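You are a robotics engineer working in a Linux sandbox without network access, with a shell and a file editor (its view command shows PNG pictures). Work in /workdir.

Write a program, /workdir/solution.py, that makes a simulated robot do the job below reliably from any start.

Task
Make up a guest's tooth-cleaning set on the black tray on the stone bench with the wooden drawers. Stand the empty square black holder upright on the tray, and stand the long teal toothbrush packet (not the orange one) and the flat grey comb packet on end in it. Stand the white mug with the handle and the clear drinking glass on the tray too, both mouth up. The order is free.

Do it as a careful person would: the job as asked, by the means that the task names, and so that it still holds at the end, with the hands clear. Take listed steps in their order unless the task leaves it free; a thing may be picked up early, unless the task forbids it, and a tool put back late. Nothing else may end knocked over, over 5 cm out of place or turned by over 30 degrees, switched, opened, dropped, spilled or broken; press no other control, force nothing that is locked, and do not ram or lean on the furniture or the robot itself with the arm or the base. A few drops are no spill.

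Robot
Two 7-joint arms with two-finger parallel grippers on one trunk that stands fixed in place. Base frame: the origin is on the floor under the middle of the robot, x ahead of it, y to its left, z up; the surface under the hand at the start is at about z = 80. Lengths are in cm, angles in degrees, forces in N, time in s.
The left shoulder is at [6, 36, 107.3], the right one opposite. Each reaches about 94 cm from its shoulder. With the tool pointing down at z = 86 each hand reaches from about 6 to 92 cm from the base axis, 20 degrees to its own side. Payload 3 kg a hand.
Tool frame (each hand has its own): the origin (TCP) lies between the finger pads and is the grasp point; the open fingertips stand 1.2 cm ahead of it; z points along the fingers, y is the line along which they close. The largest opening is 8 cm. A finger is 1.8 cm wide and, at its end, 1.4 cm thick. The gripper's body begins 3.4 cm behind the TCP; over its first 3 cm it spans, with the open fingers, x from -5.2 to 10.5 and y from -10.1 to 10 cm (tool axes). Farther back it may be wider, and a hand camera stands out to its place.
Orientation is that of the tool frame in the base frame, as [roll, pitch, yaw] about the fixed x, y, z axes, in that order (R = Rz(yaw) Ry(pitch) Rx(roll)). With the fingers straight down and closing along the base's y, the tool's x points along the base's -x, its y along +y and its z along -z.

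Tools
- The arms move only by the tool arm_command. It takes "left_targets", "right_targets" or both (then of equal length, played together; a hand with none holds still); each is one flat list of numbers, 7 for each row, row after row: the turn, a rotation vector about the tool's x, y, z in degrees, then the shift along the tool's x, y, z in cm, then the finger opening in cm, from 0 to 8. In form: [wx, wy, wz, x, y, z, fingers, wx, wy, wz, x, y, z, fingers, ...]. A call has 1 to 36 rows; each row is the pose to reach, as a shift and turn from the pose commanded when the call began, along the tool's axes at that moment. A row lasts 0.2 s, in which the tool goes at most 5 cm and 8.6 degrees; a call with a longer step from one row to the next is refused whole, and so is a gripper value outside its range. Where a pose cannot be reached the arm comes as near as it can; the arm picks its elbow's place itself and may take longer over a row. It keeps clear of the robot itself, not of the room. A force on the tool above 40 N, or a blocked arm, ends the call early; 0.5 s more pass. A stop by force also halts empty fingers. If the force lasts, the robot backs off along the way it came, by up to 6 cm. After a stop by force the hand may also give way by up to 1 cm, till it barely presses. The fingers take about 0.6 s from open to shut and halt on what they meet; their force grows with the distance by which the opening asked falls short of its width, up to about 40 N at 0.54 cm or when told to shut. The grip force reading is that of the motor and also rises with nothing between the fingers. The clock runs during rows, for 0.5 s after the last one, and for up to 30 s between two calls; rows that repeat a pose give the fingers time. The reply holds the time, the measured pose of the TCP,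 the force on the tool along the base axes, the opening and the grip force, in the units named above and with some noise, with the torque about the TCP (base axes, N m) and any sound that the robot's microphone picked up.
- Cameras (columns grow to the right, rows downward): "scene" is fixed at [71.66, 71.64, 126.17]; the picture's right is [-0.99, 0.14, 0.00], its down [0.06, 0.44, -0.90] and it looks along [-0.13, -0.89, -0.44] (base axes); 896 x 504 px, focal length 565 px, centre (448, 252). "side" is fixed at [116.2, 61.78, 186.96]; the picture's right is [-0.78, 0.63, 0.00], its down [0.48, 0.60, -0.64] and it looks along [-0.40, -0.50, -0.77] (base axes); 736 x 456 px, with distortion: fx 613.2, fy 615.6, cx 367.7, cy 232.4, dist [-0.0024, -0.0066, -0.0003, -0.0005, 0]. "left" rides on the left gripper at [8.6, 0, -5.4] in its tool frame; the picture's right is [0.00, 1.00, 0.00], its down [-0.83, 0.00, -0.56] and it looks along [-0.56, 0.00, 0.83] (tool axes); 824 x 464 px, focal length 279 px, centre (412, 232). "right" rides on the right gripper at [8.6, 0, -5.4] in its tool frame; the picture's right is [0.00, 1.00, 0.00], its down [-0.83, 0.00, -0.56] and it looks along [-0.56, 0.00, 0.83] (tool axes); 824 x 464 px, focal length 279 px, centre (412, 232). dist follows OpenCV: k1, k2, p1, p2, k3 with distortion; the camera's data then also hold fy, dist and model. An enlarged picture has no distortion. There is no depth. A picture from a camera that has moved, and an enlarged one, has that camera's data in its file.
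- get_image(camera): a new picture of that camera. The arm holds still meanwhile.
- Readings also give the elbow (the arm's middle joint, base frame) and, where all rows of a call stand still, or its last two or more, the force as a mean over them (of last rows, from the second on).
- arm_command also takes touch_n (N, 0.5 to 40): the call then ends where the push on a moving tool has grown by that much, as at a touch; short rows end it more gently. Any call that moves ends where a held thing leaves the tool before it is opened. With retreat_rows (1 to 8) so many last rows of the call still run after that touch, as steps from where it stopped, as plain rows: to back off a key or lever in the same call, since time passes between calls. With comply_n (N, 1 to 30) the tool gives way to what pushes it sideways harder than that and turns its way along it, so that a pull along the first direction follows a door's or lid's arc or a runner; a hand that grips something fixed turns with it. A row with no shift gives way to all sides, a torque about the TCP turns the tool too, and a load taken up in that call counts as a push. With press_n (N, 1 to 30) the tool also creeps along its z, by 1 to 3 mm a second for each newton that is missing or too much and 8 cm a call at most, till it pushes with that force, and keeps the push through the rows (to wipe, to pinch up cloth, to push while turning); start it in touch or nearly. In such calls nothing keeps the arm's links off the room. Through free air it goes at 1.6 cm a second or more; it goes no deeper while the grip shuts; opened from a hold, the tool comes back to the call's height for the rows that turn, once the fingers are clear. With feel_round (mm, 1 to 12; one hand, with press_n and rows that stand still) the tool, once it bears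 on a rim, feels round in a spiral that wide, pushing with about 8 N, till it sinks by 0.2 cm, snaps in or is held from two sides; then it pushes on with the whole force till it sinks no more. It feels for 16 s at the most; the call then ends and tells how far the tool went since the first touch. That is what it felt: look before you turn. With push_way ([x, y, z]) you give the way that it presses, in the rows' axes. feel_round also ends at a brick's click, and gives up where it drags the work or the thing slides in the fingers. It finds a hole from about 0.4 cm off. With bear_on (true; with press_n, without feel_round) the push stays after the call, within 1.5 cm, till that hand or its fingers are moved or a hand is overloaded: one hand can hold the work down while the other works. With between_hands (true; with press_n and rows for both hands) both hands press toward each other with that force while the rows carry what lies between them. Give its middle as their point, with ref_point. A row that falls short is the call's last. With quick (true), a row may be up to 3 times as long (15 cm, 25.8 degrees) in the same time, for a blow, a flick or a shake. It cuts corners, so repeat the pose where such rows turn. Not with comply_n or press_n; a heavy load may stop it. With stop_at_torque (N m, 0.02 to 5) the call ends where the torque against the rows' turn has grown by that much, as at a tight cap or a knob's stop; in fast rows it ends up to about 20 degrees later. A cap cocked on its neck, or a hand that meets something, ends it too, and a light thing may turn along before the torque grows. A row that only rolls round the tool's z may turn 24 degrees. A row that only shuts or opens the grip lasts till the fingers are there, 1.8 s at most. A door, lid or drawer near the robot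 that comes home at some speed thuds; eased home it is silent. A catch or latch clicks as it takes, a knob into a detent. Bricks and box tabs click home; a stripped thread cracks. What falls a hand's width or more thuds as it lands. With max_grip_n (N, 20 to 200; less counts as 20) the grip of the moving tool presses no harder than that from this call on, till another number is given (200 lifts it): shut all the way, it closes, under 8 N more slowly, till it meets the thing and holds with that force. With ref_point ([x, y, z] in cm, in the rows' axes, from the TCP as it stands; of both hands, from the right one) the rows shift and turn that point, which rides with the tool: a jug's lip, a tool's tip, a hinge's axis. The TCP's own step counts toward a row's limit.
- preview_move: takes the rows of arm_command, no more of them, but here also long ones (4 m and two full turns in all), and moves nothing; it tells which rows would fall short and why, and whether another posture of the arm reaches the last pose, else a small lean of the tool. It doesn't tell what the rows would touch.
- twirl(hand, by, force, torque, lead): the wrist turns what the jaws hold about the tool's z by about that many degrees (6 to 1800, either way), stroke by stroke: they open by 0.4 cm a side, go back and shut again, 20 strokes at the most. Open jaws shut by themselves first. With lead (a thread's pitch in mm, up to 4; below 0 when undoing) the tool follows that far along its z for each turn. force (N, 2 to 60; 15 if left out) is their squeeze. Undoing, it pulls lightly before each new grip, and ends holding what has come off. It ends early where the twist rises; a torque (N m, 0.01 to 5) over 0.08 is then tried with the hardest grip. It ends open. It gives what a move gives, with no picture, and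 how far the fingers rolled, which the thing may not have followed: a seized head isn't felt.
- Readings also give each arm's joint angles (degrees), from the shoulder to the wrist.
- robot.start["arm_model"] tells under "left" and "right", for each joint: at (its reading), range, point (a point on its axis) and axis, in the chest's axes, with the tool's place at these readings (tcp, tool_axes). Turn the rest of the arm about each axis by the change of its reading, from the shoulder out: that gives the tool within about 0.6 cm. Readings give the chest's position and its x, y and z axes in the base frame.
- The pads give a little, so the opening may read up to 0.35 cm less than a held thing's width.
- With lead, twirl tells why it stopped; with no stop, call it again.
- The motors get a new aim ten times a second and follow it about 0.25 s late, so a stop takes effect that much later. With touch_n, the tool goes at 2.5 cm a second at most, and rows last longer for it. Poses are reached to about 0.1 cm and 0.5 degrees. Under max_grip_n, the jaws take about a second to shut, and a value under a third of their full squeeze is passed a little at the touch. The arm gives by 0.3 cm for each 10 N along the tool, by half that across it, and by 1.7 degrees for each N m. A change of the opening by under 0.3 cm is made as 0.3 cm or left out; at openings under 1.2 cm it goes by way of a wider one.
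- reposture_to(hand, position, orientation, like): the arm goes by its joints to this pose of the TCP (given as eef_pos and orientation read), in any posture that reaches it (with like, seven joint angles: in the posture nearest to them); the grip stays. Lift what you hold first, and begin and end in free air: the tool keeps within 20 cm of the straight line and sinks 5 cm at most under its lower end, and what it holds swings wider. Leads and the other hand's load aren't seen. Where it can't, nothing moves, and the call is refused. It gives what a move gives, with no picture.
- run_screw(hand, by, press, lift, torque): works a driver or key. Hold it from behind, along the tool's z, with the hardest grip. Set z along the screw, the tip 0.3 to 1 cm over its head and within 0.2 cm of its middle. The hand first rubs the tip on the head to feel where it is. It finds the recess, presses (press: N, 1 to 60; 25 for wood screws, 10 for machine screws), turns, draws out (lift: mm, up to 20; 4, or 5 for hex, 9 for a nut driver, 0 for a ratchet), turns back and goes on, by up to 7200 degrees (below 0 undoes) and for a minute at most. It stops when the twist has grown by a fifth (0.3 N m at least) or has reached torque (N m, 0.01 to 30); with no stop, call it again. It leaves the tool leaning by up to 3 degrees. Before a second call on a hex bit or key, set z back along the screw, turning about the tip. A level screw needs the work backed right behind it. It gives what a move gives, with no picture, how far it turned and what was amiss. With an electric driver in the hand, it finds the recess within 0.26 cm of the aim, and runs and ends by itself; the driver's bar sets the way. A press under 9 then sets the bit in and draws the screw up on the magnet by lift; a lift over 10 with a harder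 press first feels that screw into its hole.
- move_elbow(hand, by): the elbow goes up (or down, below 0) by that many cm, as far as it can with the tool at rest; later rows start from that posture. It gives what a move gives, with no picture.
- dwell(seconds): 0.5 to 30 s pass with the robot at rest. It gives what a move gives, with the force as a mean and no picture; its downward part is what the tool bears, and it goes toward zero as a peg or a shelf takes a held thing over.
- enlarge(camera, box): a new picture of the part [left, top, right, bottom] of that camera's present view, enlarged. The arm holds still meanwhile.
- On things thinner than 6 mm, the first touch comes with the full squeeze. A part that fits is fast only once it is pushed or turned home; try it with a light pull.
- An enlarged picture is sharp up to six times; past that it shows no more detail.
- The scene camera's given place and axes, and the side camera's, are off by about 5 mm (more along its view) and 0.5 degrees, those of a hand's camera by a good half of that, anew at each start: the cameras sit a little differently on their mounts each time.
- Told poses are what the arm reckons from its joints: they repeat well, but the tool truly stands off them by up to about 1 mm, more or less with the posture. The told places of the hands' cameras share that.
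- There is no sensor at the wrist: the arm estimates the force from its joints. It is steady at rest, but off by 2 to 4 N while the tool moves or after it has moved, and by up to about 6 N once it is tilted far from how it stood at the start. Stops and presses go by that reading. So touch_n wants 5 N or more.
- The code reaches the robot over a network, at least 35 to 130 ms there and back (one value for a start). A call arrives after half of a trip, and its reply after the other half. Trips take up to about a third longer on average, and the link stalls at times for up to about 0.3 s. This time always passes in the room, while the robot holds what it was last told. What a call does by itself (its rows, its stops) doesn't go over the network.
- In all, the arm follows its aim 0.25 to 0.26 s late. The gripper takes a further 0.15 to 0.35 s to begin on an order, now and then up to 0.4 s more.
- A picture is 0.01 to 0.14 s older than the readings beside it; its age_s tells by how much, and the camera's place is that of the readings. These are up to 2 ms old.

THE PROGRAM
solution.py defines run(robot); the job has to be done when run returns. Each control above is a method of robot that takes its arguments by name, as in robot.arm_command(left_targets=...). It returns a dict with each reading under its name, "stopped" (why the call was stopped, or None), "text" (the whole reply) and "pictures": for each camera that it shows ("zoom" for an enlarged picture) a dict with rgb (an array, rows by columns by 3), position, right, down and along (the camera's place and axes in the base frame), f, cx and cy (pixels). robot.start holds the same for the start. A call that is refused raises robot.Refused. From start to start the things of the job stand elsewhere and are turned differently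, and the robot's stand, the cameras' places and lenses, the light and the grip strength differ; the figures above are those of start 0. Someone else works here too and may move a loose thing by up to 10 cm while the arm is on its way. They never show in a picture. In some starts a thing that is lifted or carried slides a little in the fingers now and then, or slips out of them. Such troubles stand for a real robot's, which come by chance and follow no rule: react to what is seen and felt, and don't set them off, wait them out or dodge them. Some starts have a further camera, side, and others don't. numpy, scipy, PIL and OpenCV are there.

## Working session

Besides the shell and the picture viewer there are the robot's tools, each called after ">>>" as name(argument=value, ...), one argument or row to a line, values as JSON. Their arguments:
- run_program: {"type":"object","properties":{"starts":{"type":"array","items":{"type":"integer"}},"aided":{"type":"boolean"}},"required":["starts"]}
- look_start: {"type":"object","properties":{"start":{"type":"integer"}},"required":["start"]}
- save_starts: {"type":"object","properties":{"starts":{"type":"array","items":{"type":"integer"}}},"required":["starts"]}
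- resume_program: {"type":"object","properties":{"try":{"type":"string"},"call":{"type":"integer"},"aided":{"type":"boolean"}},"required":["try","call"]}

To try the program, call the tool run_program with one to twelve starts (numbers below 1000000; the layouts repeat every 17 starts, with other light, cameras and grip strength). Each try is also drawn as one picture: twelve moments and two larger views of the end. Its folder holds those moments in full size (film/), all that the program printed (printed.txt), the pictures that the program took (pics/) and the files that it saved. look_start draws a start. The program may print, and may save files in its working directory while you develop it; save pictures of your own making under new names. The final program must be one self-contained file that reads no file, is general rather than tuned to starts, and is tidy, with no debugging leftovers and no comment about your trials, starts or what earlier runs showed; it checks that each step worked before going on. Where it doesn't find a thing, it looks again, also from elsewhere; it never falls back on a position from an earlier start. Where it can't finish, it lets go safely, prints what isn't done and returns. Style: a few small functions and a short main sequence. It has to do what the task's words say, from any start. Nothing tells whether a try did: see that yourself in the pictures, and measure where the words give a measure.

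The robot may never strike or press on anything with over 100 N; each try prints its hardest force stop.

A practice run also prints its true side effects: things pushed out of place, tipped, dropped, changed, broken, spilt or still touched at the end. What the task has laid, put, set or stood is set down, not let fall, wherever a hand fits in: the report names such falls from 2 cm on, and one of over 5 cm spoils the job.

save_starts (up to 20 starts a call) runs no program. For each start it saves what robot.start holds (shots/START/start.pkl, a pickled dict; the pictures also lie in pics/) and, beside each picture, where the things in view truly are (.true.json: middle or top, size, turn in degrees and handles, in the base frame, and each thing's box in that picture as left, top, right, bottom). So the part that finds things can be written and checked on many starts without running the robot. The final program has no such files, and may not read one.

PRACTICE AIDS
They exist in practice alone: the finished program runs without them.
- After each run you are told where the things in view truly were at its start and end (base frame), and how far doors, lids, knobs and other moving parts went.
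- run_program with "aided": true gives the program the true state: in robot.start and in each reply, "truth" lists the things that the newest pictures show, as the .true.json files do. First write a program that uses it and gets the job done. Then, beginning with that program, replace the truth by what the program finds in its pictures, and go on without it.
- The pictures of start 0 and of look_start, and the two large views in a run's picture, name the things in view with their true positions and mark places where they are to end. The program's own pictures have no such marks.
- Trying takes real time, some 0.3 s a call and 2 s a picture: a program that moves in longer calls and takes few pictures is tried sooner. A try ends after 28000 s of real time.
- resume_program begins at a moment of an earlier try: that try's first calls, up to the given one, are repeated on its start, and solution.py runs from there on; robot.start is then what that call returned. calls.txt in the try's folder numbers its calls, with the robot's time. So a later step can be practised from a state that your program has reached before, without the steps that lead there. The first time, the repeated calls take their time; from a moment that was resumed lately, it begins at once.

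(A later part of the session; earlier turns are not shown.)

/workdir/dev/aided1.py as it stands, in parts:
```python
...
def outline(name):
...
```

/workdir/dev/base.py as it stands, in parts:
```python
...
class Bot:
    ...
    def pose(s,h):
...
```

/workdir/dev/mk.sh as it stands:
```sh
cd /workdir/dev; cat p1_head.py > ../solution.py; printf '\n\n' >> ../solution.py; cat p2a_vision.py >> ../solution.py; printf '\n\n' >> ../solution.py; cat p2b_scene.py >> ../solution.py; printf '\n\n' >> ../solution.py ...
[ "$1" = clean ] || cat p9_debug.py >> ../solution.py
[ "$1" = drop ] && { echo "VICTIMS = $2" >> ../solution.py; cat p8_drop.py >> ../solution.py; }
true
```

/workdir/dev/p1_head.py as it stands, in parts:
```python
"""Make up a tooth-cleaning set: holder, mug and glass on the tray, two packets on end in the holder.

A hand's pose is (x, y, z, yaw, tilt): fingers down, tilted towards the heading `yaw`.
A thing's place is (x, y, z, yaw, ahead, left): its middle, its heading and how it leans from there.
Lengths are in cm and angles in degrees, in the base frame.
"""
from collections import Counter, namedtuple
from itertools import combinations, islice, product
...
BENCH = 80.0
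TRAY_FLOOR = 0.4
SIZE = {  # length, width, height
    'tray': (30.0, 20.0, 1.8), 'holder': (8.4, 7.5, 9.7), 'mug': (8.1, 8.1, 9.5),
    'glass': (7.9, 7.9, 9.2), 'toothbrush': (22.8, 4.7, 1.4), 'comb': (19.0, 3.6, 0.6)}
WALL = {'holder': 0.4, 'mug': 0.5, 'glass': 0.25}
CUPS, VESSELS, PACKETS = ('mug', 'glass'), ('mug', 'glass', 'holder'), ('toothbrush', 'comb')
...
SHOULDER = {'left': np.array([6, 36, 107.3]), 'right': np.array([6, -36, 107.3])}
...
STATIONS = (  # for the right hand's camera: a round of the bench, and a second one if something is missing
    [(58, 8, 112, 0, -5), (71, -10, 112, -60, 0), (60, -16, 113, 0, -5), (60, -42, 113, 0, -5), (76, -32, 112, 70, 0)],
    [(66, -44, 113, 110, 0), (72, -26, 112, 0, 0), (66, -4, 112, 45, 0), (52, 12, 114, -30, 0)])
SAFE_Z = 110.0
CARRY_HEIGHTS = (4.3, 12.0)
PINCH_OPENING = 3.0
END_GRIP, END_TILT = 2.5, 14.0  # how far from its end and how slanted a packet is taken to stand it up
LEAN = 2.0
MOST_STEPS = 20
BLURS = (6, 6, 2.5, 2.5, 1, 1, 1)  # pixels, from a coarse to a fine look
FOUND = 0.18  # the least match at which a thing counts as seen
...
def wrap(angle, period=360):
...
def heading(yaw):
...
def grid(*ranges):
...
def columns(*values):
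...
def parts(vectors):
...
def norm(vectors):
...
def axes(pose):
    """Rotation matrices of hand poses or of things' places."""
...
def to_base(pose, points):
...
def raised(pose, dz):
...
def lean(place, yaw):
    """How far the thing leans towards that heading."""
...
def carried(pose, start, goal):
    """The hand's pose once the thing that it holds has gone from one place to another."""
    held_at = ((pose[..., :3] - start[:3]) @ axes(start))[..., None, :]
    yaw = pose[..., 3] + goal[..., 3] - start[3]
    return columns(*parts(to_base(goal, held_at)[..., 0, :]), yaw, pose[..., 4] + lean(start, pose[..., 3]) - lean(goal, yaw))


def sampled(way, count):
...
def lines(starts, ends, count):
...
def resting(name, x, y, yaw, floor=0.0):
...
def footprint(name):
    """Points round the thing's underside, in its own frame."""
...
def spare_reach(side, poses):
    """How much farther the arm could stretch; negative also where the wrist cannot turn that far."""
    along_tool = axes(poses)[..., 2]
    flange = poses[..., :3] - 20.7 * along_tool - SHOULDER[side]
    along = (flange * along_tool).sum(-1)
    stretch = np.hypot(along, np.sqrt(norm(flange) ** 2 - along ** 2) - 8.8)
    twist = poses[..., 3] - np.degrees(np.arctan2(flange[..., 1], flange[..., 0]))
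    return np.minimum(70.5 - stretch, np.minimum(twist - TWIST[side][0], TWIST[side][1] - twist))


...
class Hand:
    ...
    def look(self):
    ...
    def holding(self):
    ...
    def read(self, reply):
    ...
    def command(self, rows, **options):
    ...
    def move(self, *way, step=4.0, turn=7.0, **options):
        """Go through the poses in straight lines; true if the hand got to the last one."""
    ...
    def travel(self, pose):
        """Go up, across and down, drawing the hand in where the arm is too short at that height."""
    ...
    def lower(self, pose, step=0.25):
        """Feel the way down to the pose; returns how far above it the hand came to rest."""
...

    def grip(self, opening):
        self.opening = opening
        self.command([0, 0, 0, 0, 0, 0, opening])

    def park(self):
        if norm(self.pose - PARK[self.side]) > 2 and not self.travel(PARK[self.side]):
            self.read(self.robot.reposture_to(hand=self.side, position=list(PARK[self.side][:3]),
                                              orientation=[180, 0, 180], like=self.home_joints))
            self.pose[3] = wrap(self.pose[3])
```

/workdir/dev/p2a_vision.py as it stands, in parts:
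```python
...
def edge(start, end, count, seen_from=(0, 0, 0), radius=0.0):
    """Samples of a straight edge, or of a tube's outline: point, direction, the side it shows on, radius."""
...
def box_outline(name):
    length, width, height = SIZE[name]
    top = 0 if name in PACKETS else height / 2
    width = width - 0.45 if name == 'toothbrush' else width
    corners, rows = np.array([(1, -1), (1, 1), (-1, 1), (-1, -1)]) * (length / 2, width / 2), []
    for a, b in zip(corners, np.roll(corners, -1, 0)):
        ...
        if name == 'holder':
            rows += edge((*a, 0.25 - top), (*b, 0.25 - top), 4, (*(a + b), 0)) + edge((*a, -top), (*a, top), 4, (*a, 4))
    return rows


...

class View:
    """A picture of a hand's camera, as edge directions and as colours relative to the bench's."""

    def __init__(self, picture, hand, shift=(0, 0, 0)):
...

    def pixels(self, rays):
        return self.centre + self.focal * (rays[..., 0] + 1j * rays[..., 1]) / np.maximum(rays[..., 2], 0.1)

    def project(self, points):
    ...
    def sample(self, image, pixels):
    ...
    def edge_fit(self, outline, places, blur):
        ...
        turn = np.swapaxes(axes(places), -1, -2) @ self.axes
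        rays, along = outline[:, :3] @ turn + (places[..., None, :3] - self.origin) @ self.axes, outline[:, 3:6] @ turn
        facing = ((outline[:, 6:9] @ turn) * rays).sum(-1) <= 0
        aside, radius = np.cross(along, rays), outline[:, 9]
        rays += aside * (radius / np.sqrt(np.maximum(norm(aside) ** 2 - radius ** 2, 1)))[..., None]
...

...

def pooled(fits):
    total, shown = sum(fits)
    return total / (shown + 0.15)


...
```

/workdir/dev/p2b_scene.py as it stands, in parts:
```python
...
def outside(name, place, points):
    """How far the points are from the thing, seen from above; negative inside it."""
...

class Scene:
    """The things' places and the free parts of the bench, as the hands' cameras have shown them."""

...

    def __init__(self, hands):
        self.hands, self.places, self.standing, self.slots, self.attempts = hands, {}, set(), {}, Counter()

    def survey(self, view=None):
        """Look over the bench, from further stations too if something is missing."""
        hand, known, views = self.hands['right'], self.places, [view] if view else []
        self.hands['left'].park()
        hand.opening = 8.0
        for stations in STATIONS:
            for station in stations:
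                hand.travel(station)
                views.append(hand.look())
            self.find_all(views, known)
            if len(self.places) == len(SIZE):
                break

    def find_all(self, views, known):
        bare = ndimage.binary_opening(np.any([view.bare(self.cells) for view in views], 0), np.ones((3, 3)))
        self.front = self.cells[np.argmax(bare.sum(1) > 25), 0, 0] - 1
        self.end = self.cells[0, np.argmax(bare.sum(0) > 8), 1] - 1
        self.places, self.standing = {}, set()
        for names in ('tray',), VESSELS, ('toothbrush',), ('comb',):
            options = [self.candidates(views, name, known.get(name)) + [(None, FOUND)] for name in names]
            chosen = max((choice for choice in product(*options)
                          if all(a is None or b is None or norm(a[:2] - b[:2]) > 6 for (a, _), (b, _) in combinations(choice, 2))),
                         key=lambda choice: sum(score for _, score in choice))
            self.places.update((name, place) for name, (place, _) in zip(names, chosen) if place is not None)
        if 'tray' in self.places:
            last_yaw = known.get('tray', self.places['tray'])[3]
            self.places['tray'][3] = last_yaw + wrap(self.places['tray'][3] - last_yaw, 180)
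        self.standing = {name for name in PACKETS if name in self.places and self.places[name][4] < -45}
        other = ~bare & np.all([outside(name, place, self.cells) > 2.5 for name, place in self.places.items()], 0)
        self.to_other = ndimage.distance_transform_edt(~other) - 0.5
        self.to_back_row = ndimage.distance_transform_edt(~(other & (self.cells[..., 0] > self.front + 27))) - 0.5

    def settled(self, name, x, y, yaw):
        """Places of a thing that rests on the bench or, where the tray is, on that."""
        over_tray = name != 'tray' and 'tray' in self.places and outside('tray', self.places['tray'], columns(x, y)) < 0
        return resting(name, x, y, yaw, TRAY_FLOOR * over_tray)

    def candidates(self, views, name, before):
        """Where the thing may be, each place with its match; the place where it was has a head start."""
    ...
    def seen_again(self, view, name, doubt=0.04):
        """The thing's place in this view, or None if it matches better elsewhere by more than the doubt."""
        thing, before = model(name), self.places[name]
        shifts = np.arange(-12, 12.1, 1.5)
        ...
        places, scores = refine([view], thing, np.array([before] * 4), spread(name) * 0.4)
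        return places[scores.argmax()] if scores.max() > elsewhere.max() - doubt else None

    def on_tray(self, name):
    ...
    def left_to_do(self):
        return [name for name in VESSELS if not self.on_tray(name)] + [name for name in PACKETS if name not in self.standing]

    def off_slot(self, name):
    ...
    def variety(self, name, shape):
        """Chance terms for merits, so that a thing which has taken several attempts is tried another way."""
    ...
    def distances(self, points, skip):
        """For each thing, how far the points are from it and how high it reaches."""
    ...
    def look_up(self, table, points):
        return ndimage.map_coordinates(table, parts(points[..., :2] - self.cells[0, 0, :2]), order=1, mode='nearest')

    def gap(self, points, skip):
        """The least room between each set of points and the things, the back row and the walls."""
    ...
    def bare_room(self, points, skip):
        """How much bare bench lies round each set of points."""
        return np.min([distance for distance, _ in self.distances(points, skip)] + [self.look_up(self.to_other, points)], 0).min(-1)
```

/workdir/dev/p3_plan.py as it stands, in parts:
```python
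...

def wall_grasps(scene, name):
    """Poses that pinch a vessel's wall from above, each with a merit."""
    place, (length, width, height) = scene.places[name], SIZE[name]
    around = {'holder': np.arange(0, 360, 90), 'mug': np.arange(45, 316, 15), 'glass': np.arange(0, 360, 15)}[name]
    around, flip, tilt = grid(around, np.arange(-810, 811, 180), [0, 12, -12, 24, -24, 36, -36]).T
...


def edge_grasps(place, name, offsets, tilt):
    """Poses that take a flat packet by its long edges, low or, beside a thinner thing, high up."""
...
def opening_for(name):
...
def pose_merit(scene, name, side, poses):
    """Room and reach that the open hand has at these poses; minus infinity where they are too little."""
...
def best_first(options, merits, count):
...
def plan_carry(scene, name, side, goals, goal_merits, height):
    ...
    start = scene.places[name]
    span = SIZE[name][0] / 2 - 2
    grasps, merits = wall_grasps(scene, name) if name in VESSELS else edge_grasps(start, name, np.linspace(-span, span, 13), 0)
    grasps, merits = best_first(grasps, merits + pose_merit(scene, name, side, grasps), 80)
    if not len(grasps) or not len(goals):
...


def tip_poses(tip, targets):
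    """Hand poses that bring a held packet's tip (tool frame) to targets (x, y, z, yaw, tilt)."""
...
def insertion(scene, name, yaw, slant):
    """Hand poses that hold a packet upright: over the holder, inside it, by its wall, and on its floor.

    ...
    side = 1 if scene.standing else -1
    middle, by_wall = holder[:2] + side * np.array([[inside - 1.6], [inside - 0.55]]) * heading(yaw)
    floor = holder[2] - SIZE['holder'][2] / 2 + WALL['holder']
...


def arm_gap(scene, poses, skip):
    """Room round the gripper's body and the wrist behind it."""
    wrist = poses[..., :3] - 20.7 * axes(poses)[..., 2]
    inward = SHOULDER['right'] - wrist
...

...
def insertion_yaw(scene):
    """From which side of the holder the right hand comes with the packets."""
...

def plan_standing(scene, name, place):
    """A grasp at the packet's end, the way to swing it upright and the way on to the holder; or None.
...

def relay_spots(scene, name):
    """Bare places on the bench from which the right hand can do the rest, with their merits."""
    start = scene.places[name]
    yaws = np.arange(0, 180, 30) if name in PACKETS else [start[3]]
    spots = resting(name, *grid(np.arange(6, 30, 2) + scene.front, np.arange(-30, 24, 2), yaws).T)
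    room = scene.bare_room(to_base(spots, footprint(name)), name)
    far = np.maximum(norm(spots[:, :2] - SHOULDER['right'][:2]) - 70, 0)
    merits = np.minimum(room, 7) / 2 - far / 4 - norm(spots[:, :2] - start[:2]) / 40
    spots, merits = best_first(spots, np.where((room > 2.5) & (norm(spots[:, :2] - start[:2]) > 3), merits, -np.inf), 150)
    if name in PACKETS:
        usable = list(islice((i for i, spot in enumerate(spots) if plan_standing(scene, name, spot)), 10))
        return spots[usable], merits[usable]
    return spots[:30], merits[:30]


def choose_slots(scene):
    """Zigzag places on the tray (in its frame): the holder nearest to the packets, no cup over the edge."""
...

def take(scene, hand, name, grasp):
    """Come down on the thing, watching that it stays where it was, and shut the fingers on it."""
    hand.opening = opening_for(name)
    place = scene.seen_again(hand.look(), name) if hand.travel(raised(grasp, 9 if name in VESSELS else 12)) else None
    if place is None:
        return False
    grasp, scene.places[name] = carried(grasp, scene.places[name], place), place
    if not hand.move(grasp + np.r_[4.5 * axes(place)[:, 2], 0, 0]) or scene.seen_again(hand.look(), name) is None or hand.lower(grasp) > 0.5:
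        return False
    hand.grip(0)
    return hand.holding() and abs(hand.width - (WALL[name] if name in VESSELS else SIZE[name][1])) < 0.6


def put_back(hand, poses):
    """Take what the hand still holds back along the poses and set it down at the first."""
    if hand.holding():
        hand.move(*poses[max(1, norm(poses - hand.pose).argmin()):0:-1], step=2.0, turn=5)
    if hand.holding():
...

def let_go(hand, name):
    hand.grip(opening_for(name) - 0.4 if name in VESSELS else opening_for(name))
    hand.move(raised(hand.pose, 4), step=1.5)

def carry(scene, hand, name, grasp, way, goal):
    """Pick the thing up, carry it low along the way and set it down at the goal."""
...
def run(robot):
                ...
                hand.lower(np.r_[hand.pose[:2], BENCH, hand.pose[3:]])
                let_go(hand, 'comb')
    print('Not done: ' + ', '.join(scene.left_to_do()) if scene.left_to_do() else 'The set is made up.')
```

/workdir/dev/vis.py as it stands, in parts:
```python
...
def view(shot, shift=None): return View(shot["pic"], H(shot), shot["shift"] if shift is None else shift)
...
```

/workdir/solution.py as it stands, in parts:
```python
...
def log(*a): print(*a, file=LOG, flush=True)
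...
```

View /tmp/v.png

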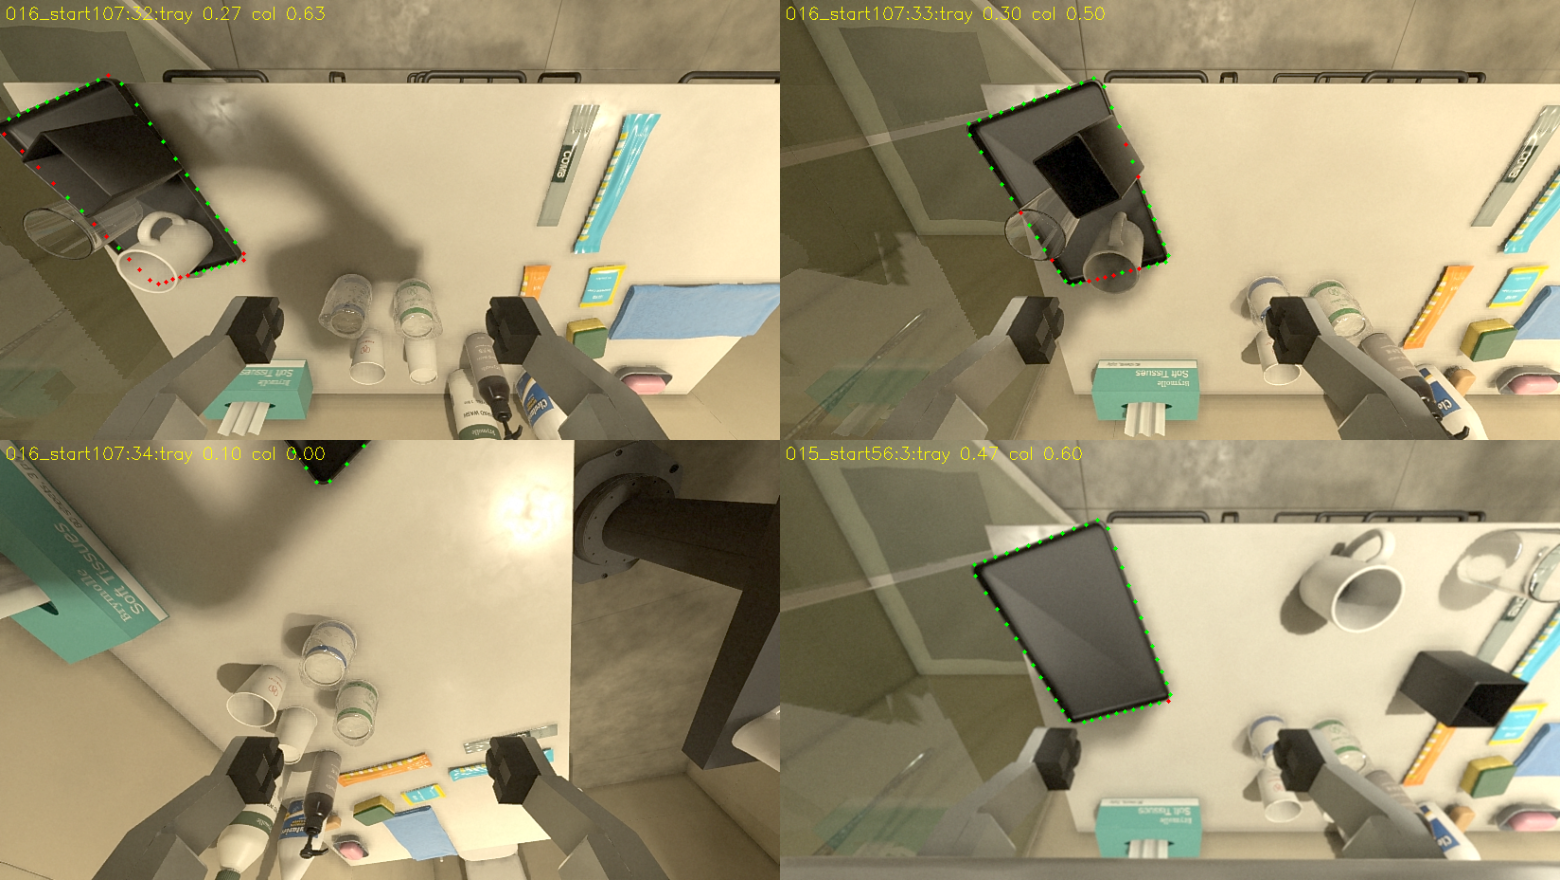

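```bash
cd /workdir/dev; python3 - <<'E'
def sub(f, a, b):
    s = open(f).read(); assert s.count(a) == 1, (f, a, s.count(a)); open(f, 'w').write(s.replace(a, b))
h, v, c, p = 'p1_head.py', 'p2a_vision.py', 'p2b_scene.py', 'p3_plan.py'
sub(h, '''"""Make up a tooth-cleaning set: holder, mug and glass on the tray, two packets on end in the holder.

''', '''"""Make up a tooth-cleaning set: holder, mug and glass on the tray, two packets on end in the holder.

The robot looks over the bench with a hand's camera, takes one step and looks again, until nothing is left to do.
Things are found by fitting their outlines to the pictures. Vessels are pinched by the wall and carried low;
packets are taken by one end, swung upright and lowered into the holder.

''')
sub(h, '''SIZE = {  # length, width, height''', '''SIZE = {  # length, width, height''')
sub(h, '''    [(58, 8, 112, 0, -5), (71, -10, 112, -60, 0), (60, -16, 113, 0, -5), (60, -42, 113, 0, -5), (76, -32, 112, 70, 0)],
''', '''    [(58, 8, 112, 0, -5), (71, -10, 112, -60, 0), (60, -16, 113, 0, -5), (60, -42, 113, 0, -5), (76, -32, 112, 70, 0)],
''')
sub(h, '''SAFE_Z = 110.0
CARRY_HEIGHTS = (4.3, 12.0)
PINCH_OPENING = 3.0
''', '''WRIST = 20.7  # behind the TCP
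SAFE_Z = 110.0  # an empty hand travels this high
CARRY_HEIGHTS = (4.3, 12.0)  # of a thing's underside: over the tray's rim, or else over the vessels too
PINCH_OPENING = 3.0
''')
sub(h, "LEAN = 2.0\n", "LEAN, WALL_GAP = 3.5, 1.15  # how a packet is left in the holder, so that it settles against a wall\n")
sub(h, "flange = poses[..., :3] - 20.7 * along_tool - SHOULDER[side]", "flange = poses[..., :3] - WRIST * along_tool - SHOULDER[side]")
sub(h, '''    held_at = ((pose[..., :3] - start[:3]) @ axes(start))[..., None, :]
    yaw = pose[..., 3] + goal[..., 3] - start[3]
    return columns(*parts(to_base(goal, held_at)[..., 0, :]), yaw, pose[..., 4] + lean(start, pose[..., 3]) - lean(goal, yaw))
''', '''    held_at = ((pose[..., :3] - start[:3]) @ axes(start))[..., None, :]
    yaw = pose[..., 3] + goal[..., 3] - start[3]
    tilt = pose[..., 4] + lean(start, pose[..., 3]) - lean(goal, yaw)
    return columns(*parts(to_base(goal, held_at)[..., 0, :]), yaw, tilt)
''')
sub(h, '''    def grip(self, opening):
        self.opening = opening
        self.command([0, 0, 0, 0, 0, 0, opening])
''', '''    def grip(self, opening):
        self.opening = opening
        self.command([0, 0, 0, 0, 0, 0, opening])

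    def let_go(self, opening):
        self.grip(opening)
        self.move(raised(self.pose, 4), step=1.5)
''')
sub(v, '''            rows += edge((*a, 0.25 - top), (*b, 0.25 - top), 4, (*(a + b), 0)) + edge((*a, -top), (*a, top), 4, (*a, 4))
''', '''            rows += edge((*a, 0.25 - top), (*b, 0.25 - top), 4, seen_from=(*(a + b), 0))
            rows += edge((*a, -top), (*a, top), 4, seen_from=(*a, 4))
''')
s = open(v).read()
a, b = s.index("class View:"), s.index("    def pixels(self")
s = s[:a] + '''def edge_maps(tone):
    """For each blur a complex picture: the edges' doubled directions, faint edges as strong as bold ones."""
    slope = ((cv2.Sobel(tone, -1, 1, 0) + 1j * cv2.Sobel(tone, -1, 0, 1)) ** 2).sum(-1)
    strength = abs(slope) + 1e-9
    crest = cv2.morphologyEx(strength, cv2.MORPH_TOPHAT, np.ones((7, 7)))
    edges = slope / strength * crest / (cv2.dilate(strength, np.ones((5, 5))) + 6 * np.median(strength))
    return {blur: ndimage.gaussian_filter(edges, blur) * np.hypot(1, blur) for blur in set(BLURS)}


class View:
    """A picture of a hand's camera, as edge directions and as colours relative to the bench's."""

    def __init__(self, picture, hand, shift=(0, 0, 0)):
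        self.origin = picture['position'] + hand.axes @ shift
        self.axes = np.array([picture[key] for key in ('right', 'down', 'along')]).T
        self.focal, self.centre = picture['f'], picture['cx'] + 1j * picture['cy']
        tone = cv2.GaussianBlur(np.log(picture['rgb'].astype(np.float32) + 8), (0, 0), 0.8)
        self.open = self.clear_of(hand, tone.shape[:2])
        self.edges, self.colours = edge_maps(tone), self.colours_of(tone)

    def clear_of(self, hand, shape):
        """The part of the picture that the gripper does not hide."""
        mask = np.zeros(shape, np.uint8)
        mask[1:int(self.centre.imag + 0.75 * self.focal), 1:-1] = 1
        finger = np.vstack([grid([-1.0, 1.0], [-0.1, 1.5], [1.1]), grid([-1.4, 1.4], [0.6, 3.2], [-3.4])])
        for side in (1, -1):
            corners = self.project(to_base(hand.pose, (finger + (0, hand.width / 2, 0)) * (1, side, 1)))
            cv2.fillConvexPoly(mask, cv2.convexHull(columns(corners.real, corners.imag).astype(np.int32)), 0)
        return mask

    def colours_of(self, tone):
        bench, shown = self.sample(tone, self.project(grid(np.arange(58, 85), np.arange(-50, 50), [BENCH])))
        bench = bench[shown * bench[:, 1] >= np.median(bench[shown > 0, 1])] if shown.any() else tone[0]
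        red, green, blue = parts(tone - np.median(bench, 0))
        return cv2.GaussianBlur(np.dstack([green, green - red, blue - green]), (0, 0), 1.5)

''' + s[b:]
open(v, 'w').write(s)
sub(v, '''        rays, along = outline[:, :3] @ turn + (places[..., None, :3] - self.origin) @ self.axes, outline[:, 3:6] @ turn
        facing = ((outline[:, 6:9] @ turn) * rays).sum(-1) <= 0
''', '''        rays = outline[:, :3] @ turn + (places[..., None, :3] - self.origin) @ self.axes
        along, facing = outline[:, 3:6] @ turn, ((outline[:, 6:9] @ turn) * rays).sum(-1) <= 0
''')
sub(v, '''def pooled(fits):
''', '''def pooled(fits):
    """The mean fit over what the views show; lower where they show little."""
''')

s = open(c).read()
a, b = s.index("    def __init__(self, hands):"), s.index("    def settled(")
s = s[:a] + '''    def __init__(self, hands):
        self.hands, self.places, self.standing, self.slots = hands, {}, set(), {}
        self.attempts, self.alarms = Counter(), Counter()

    def survey(self, view=None):
        """Look over the bench, from further stations too if something is missing."""
        hand, known, views = self.hands['right'], self.places, [view] if view else []
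        self.hands['left'].park()
        hand.opening = 8.0
        for stations in STATIONS:
            for station in stations:
                hand.travel(station)
                views.append(hand.look())
            self.find_all(views, known)
            if len(self.places) == len(SIZE):
                break

    def find_all(self, views, known):
        """Find the bench's front and right end, the things on it, and what else is in the way."""
        bare = ndimage.binary_opening(np.any([view.bare(self.cells) for view in views], 0), np.ones((3, 3)))
        self.front = self.cells[np.argmax(bare.sum(1) > 25), 0, 0] - 1
        self.end = self.cells[0, np.argmax(bare.sum(0) > 8), 1] - 1
        self.places = {}
        for names in ('tray',), VESSELS, ('toothbrush',), ('comb',):
            places = best_choice([self.candidates(views, name, known.get(name)) for name in names])
            self.places.update((name, place) for name, place in zip(names, places) if place is not None)
        if 'tray' in self.places and 'tray' in known:
            self.places['tray'][3] = known['tray'][3] + wrap(self.places['tray'][3] - known['tray'][3], 180)
        self.standing = {name for name in PACKETS if name in self.places and self.places[name][4] < -45}
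        other = ~bare & np.all([outside(name, place, self.cells) > 2.5 for name, place in self.places.items()], 0)
        self.to_other = ndimage.distance_transform_edt(~other) - 0.5
        self.to_back_row = ndimage.distance_transform_edt(~(other & (self.cells[..., 0] > self.front + 27))) - 0.5

''' + s[b:]
s = s.replace('''class Scene:''', '''def best_choice(options):
    """From each list of places and matches one place or None: the best matches that are not in each other's way."""
    def apart(choice):
        places = [place for place, _ in choice if place is not None]
        return all(norm(a[:2] - b[:2]) > 6 for a, b in combinations(places, 2))

    choices = filter(apart, product(*[found + [(None, FOUND)] for found in options]))
    return [place for place, _ in max(choices, key=lambda choice: sum(score for _, score in choice))]


class Scene:''')
open(c, 'w').write(s)
sub(c, '''        over_tray = name != 'tray' and 'tray' in self.places and outside('tray', self.places['tray'], columns(x, y)) < 0
''', '''        over_tray = 'tray' in self.places and outside('tray', self.places['tray'], columns(x, y)) < 0
''')
sub(c, '''        """The thing's place in this view, or None if it matches better elsewhere by more than the doubt."""
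''', '''        """The thing's place in this view, or None if it has moved; each alarm makes the next need more proof."""
''')
sub(c, '''        return places[scores.argmax()] if scores.max() > elsewhere.max() - doubt else None
''', '''        moved = elsewhere.max() > scores.max() + doubt * (1 + self.alarms[name])
        self.alarms[name] += moved
        return None if moved else places[scores.argmax()]
''')
sub(c, '''        return [name for name in VESSELS if not self.on_tray(name)] + [name for name in PACKETS if name not in self.standing]
''', '''        return [name for name in VESSELS + PACKETS if not (name in self.standing or name in VESSELS and self.on_tray(name))]
''')
sub(c, '''        return [name for name in VESSELS + PACKETS if not (name in self.standing or name in VESSELS and self.on_tray(name))]
''', '''        done = self.standing | set(filter(self.on_tray, VESSELS))
        return [name for name in VESSELS + PACKETS if name not in done]
''')
sub(c, '''        return ndimage.map_coordinates(table, parts(points[..., :2] - self.cells[0, 0, :2]), order=1, mode='nearest')
''', '''        return ndimage.map_coordinates(table, parts(points[..., :2] - self.cells[0, 0, :2]), order=1, mode='nearest')
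''')
sub(c, '''        return np.min([distance for distance, _ in self.distances(points, skip)] + [self.look_up(self.to_other, points)], 0).min(-1)
''', '''        to_things = [distance for distance, _ in self.distances(points, skip)]
        return np.min(to_things + [self.look_up(self.to_other, points)], 0).min(-1)
''')

sub(p, '''    span = SIZE[name][0] / 2 - 2
    grasps, merits = wall_grasps(scene, name) if name in VESSELS else edge_grasps(start, name, np.linspace(-span, span, 13), 0)
''', '''    offsets = np.linspace(-1, 1, 13) * (SIZE[name][0] / 2 - 2)
    grasps, merits = wall_grasps(start, name) if name in VESSELS else edge_grasps(start, name, offsets, 0)
''')
sub(p, '''def wall_grasps(scene, name):
    """Poses that pinch a vessel's wall from above, each with a merit."""
    place, (length, width, height) = scene.places[name], SIZE[name]
''', '''def wall_grasps(place, name):
    """Poses that pinch a vessel's wall from above, each with a merit."""
    length, width, height = SIZE[name]
''')
sub(p, "[[inside - 1.6], [inside - 0.55]]", "[[inside - 1.6], [inside - WALL_GAP]]")
sub(p, "wrist = poses[..., :3] - 20.7 * axes(poses)[..., 2]", "wrist = poses[..., :3] - WRIST * axes(poses)[..., 2]")
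s = open(p).read()
a, b = s.index("def plan_standing("), s.index("def relay_spots(")
s = s[:a] + '''def swing_spots(scene, name, yaw):
    """Targets for an upright packet's tip, with merits: over bare bench, with the holder in the camera's view."""
    away, bearing, askew = grid([14, 19, 24, 29], np.arange(50, 171, 15), [0, 30]).T
    x, y = (scene.places['holder'][:2] + away[:, None] * heading(bearing)).T
    spots = columns(x, y, BENCH + 3, bearing + askew, END_TILT - 90)
    bare = scene.bare_room(spots[:, None, :3], name)
    merits = np.minimum(bare, 10) - abs(away - 20) / 5 - abs(spots[:, 3] - yaw) / 15 + scene.variety(name, len(spots))
    return spots[bare > 3], merits[bare > 3]


def plan_standing(scene, name, place):
    """A grasp at the packet's end, the way to swing it upright and the way on to the holder; or None."""
    length, yaw = SIZE[name][0], insertion_yaw(scene)
    grasps, merits = edge_grasps(place, name, [END_GRIP - length / 2], END_TILT)
    merits = merits + pose_merit(scene, name, 'right', grasps) - abs(grasps[:, 3] - yaw) / 60
    spots, spot_merits = swing_spots(scene, name, yaw)
    entry = insertion(scene, name, yaw, END_TILT)[0] + np.r_[3 * heading(yaw), 0, 0, 0]
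    for grasp in best_first(grasps, merits, 3 if len(spots) else 0)[0]:
        end = np.r_[place[:2] + length / 2 * heading(grasp[3]), place[2]]
        tip = (end - grasp[:3]) @ axes(grasp)
        swings = tip_poses(tip, lines(np.r_[raised(end, 3), grasp[3:]], spots, 12))
        approaches = lines(raised(swings[:, -1], entry[2] - swings[0, -1, 2]), entry, 6)
        packet = to_base(swings, np.linspace(0, 1, 5)[:, None] * tip) - (0, 0, 1)
        room = np.minimum(scene.gap(packet, name) - 2, arm_gap(scene, swings, name)).min(1)
        reach = spare_reach('right', np.hstack([swings, approaches])).min(1)
        merit = spot_merits + np.minimum(room, 2) + np.minimum(reach, 3) - norm(spots[:, :2] - end[:2]) / 20
        usable = (room > 0.3) & (reach > -0.5)
        if usable.any():
            best = np.where(usable, merit, -np.inf).argmax()
            return grasp, swings[best], approaches[best]
    return None


''' + s[b:]
a, b = s.index("def relay_spots("), s.index("def choose_slots(")
s = s[:a] + '''def relay_spots(scene, name):
    """Bare places on the bench from which the right hand can do the rest, with their merits."""
    start = scene.places[name]
    yaws = np.arange(0, 180, 30) if name in PACKETS else [start[3]]
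    spots = resting(name, *grid(np.arange(6, 30, 2) + scene.front, np.arange(-30, 24, 2), yaws).T)
    room, away = scene.bare_room(to_base(spots, footprint(name)), name), norm(spots[:, :2] - start[:2])
    too_far = np.maximum(norm(spots[:, :2] - SHOULDER['right'][:2]) - 70, 0)
    merits = np.minimum(room, 7) / 2 - too_far / 4 - away / 40
    spots, merits = best_first(spots, np.where((room > 2.5) & (away > 3), merits, -np.inf), 150)
    if name in PACKETS:
        usable = list(islice((i for i, spot in enumerate(spots) if plan_standing(scene, name, spot)), 10))
        return spots[usable], merits[usable]
    return spots[:30], merits[:30]


''' + s[b:]
a, b = s.index("def take("), s.index("def put_back(")
s = s[:a] + '''def take(scene, hand, name, grasp):
    """Come down on the thing, watching that it stays where it was, and shut the fingers on it."""
    hand.opening = opening_for(name)
    if not hand.travel(raised(grasp, 9 if name in VESSELS else 12)):
        return False
    place = scene.seen_again(hand.look(), name)
    if place is None:
        return False
    grasp, scene.places[name] = carried(grasp, scene.places[name], place), place
    close_by = grasp + np.r_[4.5 * axes(place)[:, 2], 0, 0]
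    if not hand.move(close_by) or scene.seen_again(hand.look(), name) is None or hand.lower(grasp) > 0.5:
        return False
    hand.grip(0)
    return hand.holding() and abs(hand.width - (WALL[name] if name in VESSELS else SIZE[name][1])) < 0.6


''' + s[b:]
a, b = s.index("def let_go("), s.index("def carry(")
s = s[:a] + s[b:]
s = s.replace("    let_go(hand, name)\n", "    hand.let_go(opening_for(name))\n")
s = s.replace("                let_go(hand, 'comb')\n", "                hand.let_go(hand.width + 2)\n")
open(p, 'w').write(s)
E
sh mk.sh clean; awk 'length > 120 {print FILENAME": "FNR": "length}' ../solution.py; wc -l ../solution.py; python3 -m pyflakes ../solution.py 2>&1 | head; sed -n '/^def carry/,$p' p3_plan.py
```

```text
957 ../solution.py
python3.13: No module named pyflakes
def carry(scene, hand, name, grasp, way, goal):
    """Pick the thing up, carry it low along the way and set it down at the goal."""
    if take(scene, hand, name, grasp):
        grasp, start = hand.pose, scene.places[name]
        way[0, [0, 1, 3]] = start[[0, 1, 3]]
        poses = carried(grasp, start, way)
        arrived = hand.move(poses[0], step=1.0) and hand.move(*poses[1:], step=2.0, turn=5)
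        if arrived and outside('tray', scene.places['tray'], goal) < 0:
            arrived = scene.seen_again(hand.look(), 'tray', doubt=0.12) is not None
        if arrived and hand.lower(raised(carried(grasp, start, goal), -0.2)) < 3.2:
            scene.places[name] = goal
        else:
            put_back(hand, np.vstack([grasp, sampled(poses, 4)]))
    hand.let_go(opening_for(name))


def insert(scene, hand, name):
    """Lower the hanging packet into the holder, allowing for how it has turned in the fingers."""
    yaw, slant = insertion_yaw(scene), END_TILT
    for _ in range(4):
        if not hand.holding() or not hand.move(insertion(scene, name, yaw, slant)[0], step=2.0):
            return False
        seen = hanging_slant(hand.look(), hand, name)
        if seen is not None and abs(seen - slant) < 2:
            over, inside, leaning, down = insertion(scene, name, yaw, seen)
            if hand.move(over) and hand.lower(inside, step=0.5) < 0.6:
                hand.move(leaning, step=0.3, turn=1.5, touch_n=8)
                if hand.lower(raised(down, -0.3)) < 3:
                    return True
            hand.move(raised(hand.pose, over[2] - hand.pose[2]), step=1.5)
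        slant = END_TILT if seen is None else seen
    return False


def stand_packet(scene, hand, name, grasp, swing, approach):
    """Take the packet by one end, swing it upright and stand it in the holder; gives a view of it there."""
    if take(scene, hand, name, grasp):
        poses = np.vstack([hand.pose, raised(hand.pose, 3), swing[1:], approach])
        if (hand.move(poses[1], step=1.0) and hand.move(*swing[1:], step=3.0)
                and scene.seen_again(hand.look(), 'holder', doubt=0.08) is not None
                and hand.move(*approach, step=3.0) and insert(scene, hand, name)):
            hand.grip(opening_for(name))
            hand.move(hand.pose - np.r_[6 * hand.axes[:, 2], 0, 0], step=1.5)
            return hand.look()
        put_back(hand, poses)
    hand.let_go(opening_for(name))
    return None


def plan_step(scene, hands, names):
    """A step that finishes one of these things or brings it nearer, as a function and its arguments."""
    for height, name in product(CARRY_HEIGHTS, [name for name in names if name in scene.places]):
        if name in PACKETS:
            plan = plan_standing(scene, name, scene.places[name])
        else:
            plan = plan_carry(scene, name, 'right', *slot_goals(scene, name), height)
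        if plan:
            return stand_packet if name in PACKETS else carry, hands['right'], name, plan
        spots = relay_spots(scene, name)
        for side in ('left', 'right'):
            plan = plan_carry(scene, name, side, *spots, height)
            if plan:
                return carry, hands[side], name, plan
    return None


def next_step(scene, hands):
    """The vessels come first, each to its slot so that there is room for all; then the packets."""
    left, step = scene.left_to_do(), None
    if 'tray' in scene.places and set(left) & set(VESSELS):
        scene.slots = scene.slots or choose_slots(scene)
        step = plan_step(scene, hands, [name for name in scene.slots if name in left or scene.off_slot(name)])
    if not step and 'holder' not in left:
        step = plan_step(scene, hands, [name for name in left if name in PACKETS])
    return step


def make_up_set(scene, hands):
    scene.survey()
    for _ in range(MOST_STEPS):
        step = next_step(scene, hands)
        if not step:
            break
        action, hand, name, plan = step
        scene.attempts[name] += 1
        hands['left' if hand.side == 'right' else 'right'].park()
        scene.survey(action(scene, hand, name, *plan))


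def run(robot):
    hands = {side: Hand(robot, side) for side in SHOULDER}
    scene = Scene(hands)
    try:
        make_up_set(scene, hands)
        for hand in hands.values():
            hand.park()
    except robot.Refused as reason:
        print('A move was refused:', reason)
        for hand in hands.values():
            if hand.holding():
                hand.lower(np.r_[hand.pose[:2], BENCH, hand.pose[3:]])
                hand.let_go(hand.width + 2)
    print('Not done: ' + ', '.join(scene.left_to_do()) if scene.left_to_do() else 'The set is made up.')
```

```bash
cd /workdir/dev; export OMP_NUM_THREADS=1; (python3 harness.py 1 34 > /tmp/h1.txt 2>&1 &) ; python3 harness.py 0 17 | tail -3; sleep 30; cat /tmp/h1.txt; sh mk.sh
```

```text
15 True muR glR hoR toL to!110>120 co!125>120 
16 True muR glR hoR to!125>130 co!125>130 
bad 0 of 17 2.0s each
```

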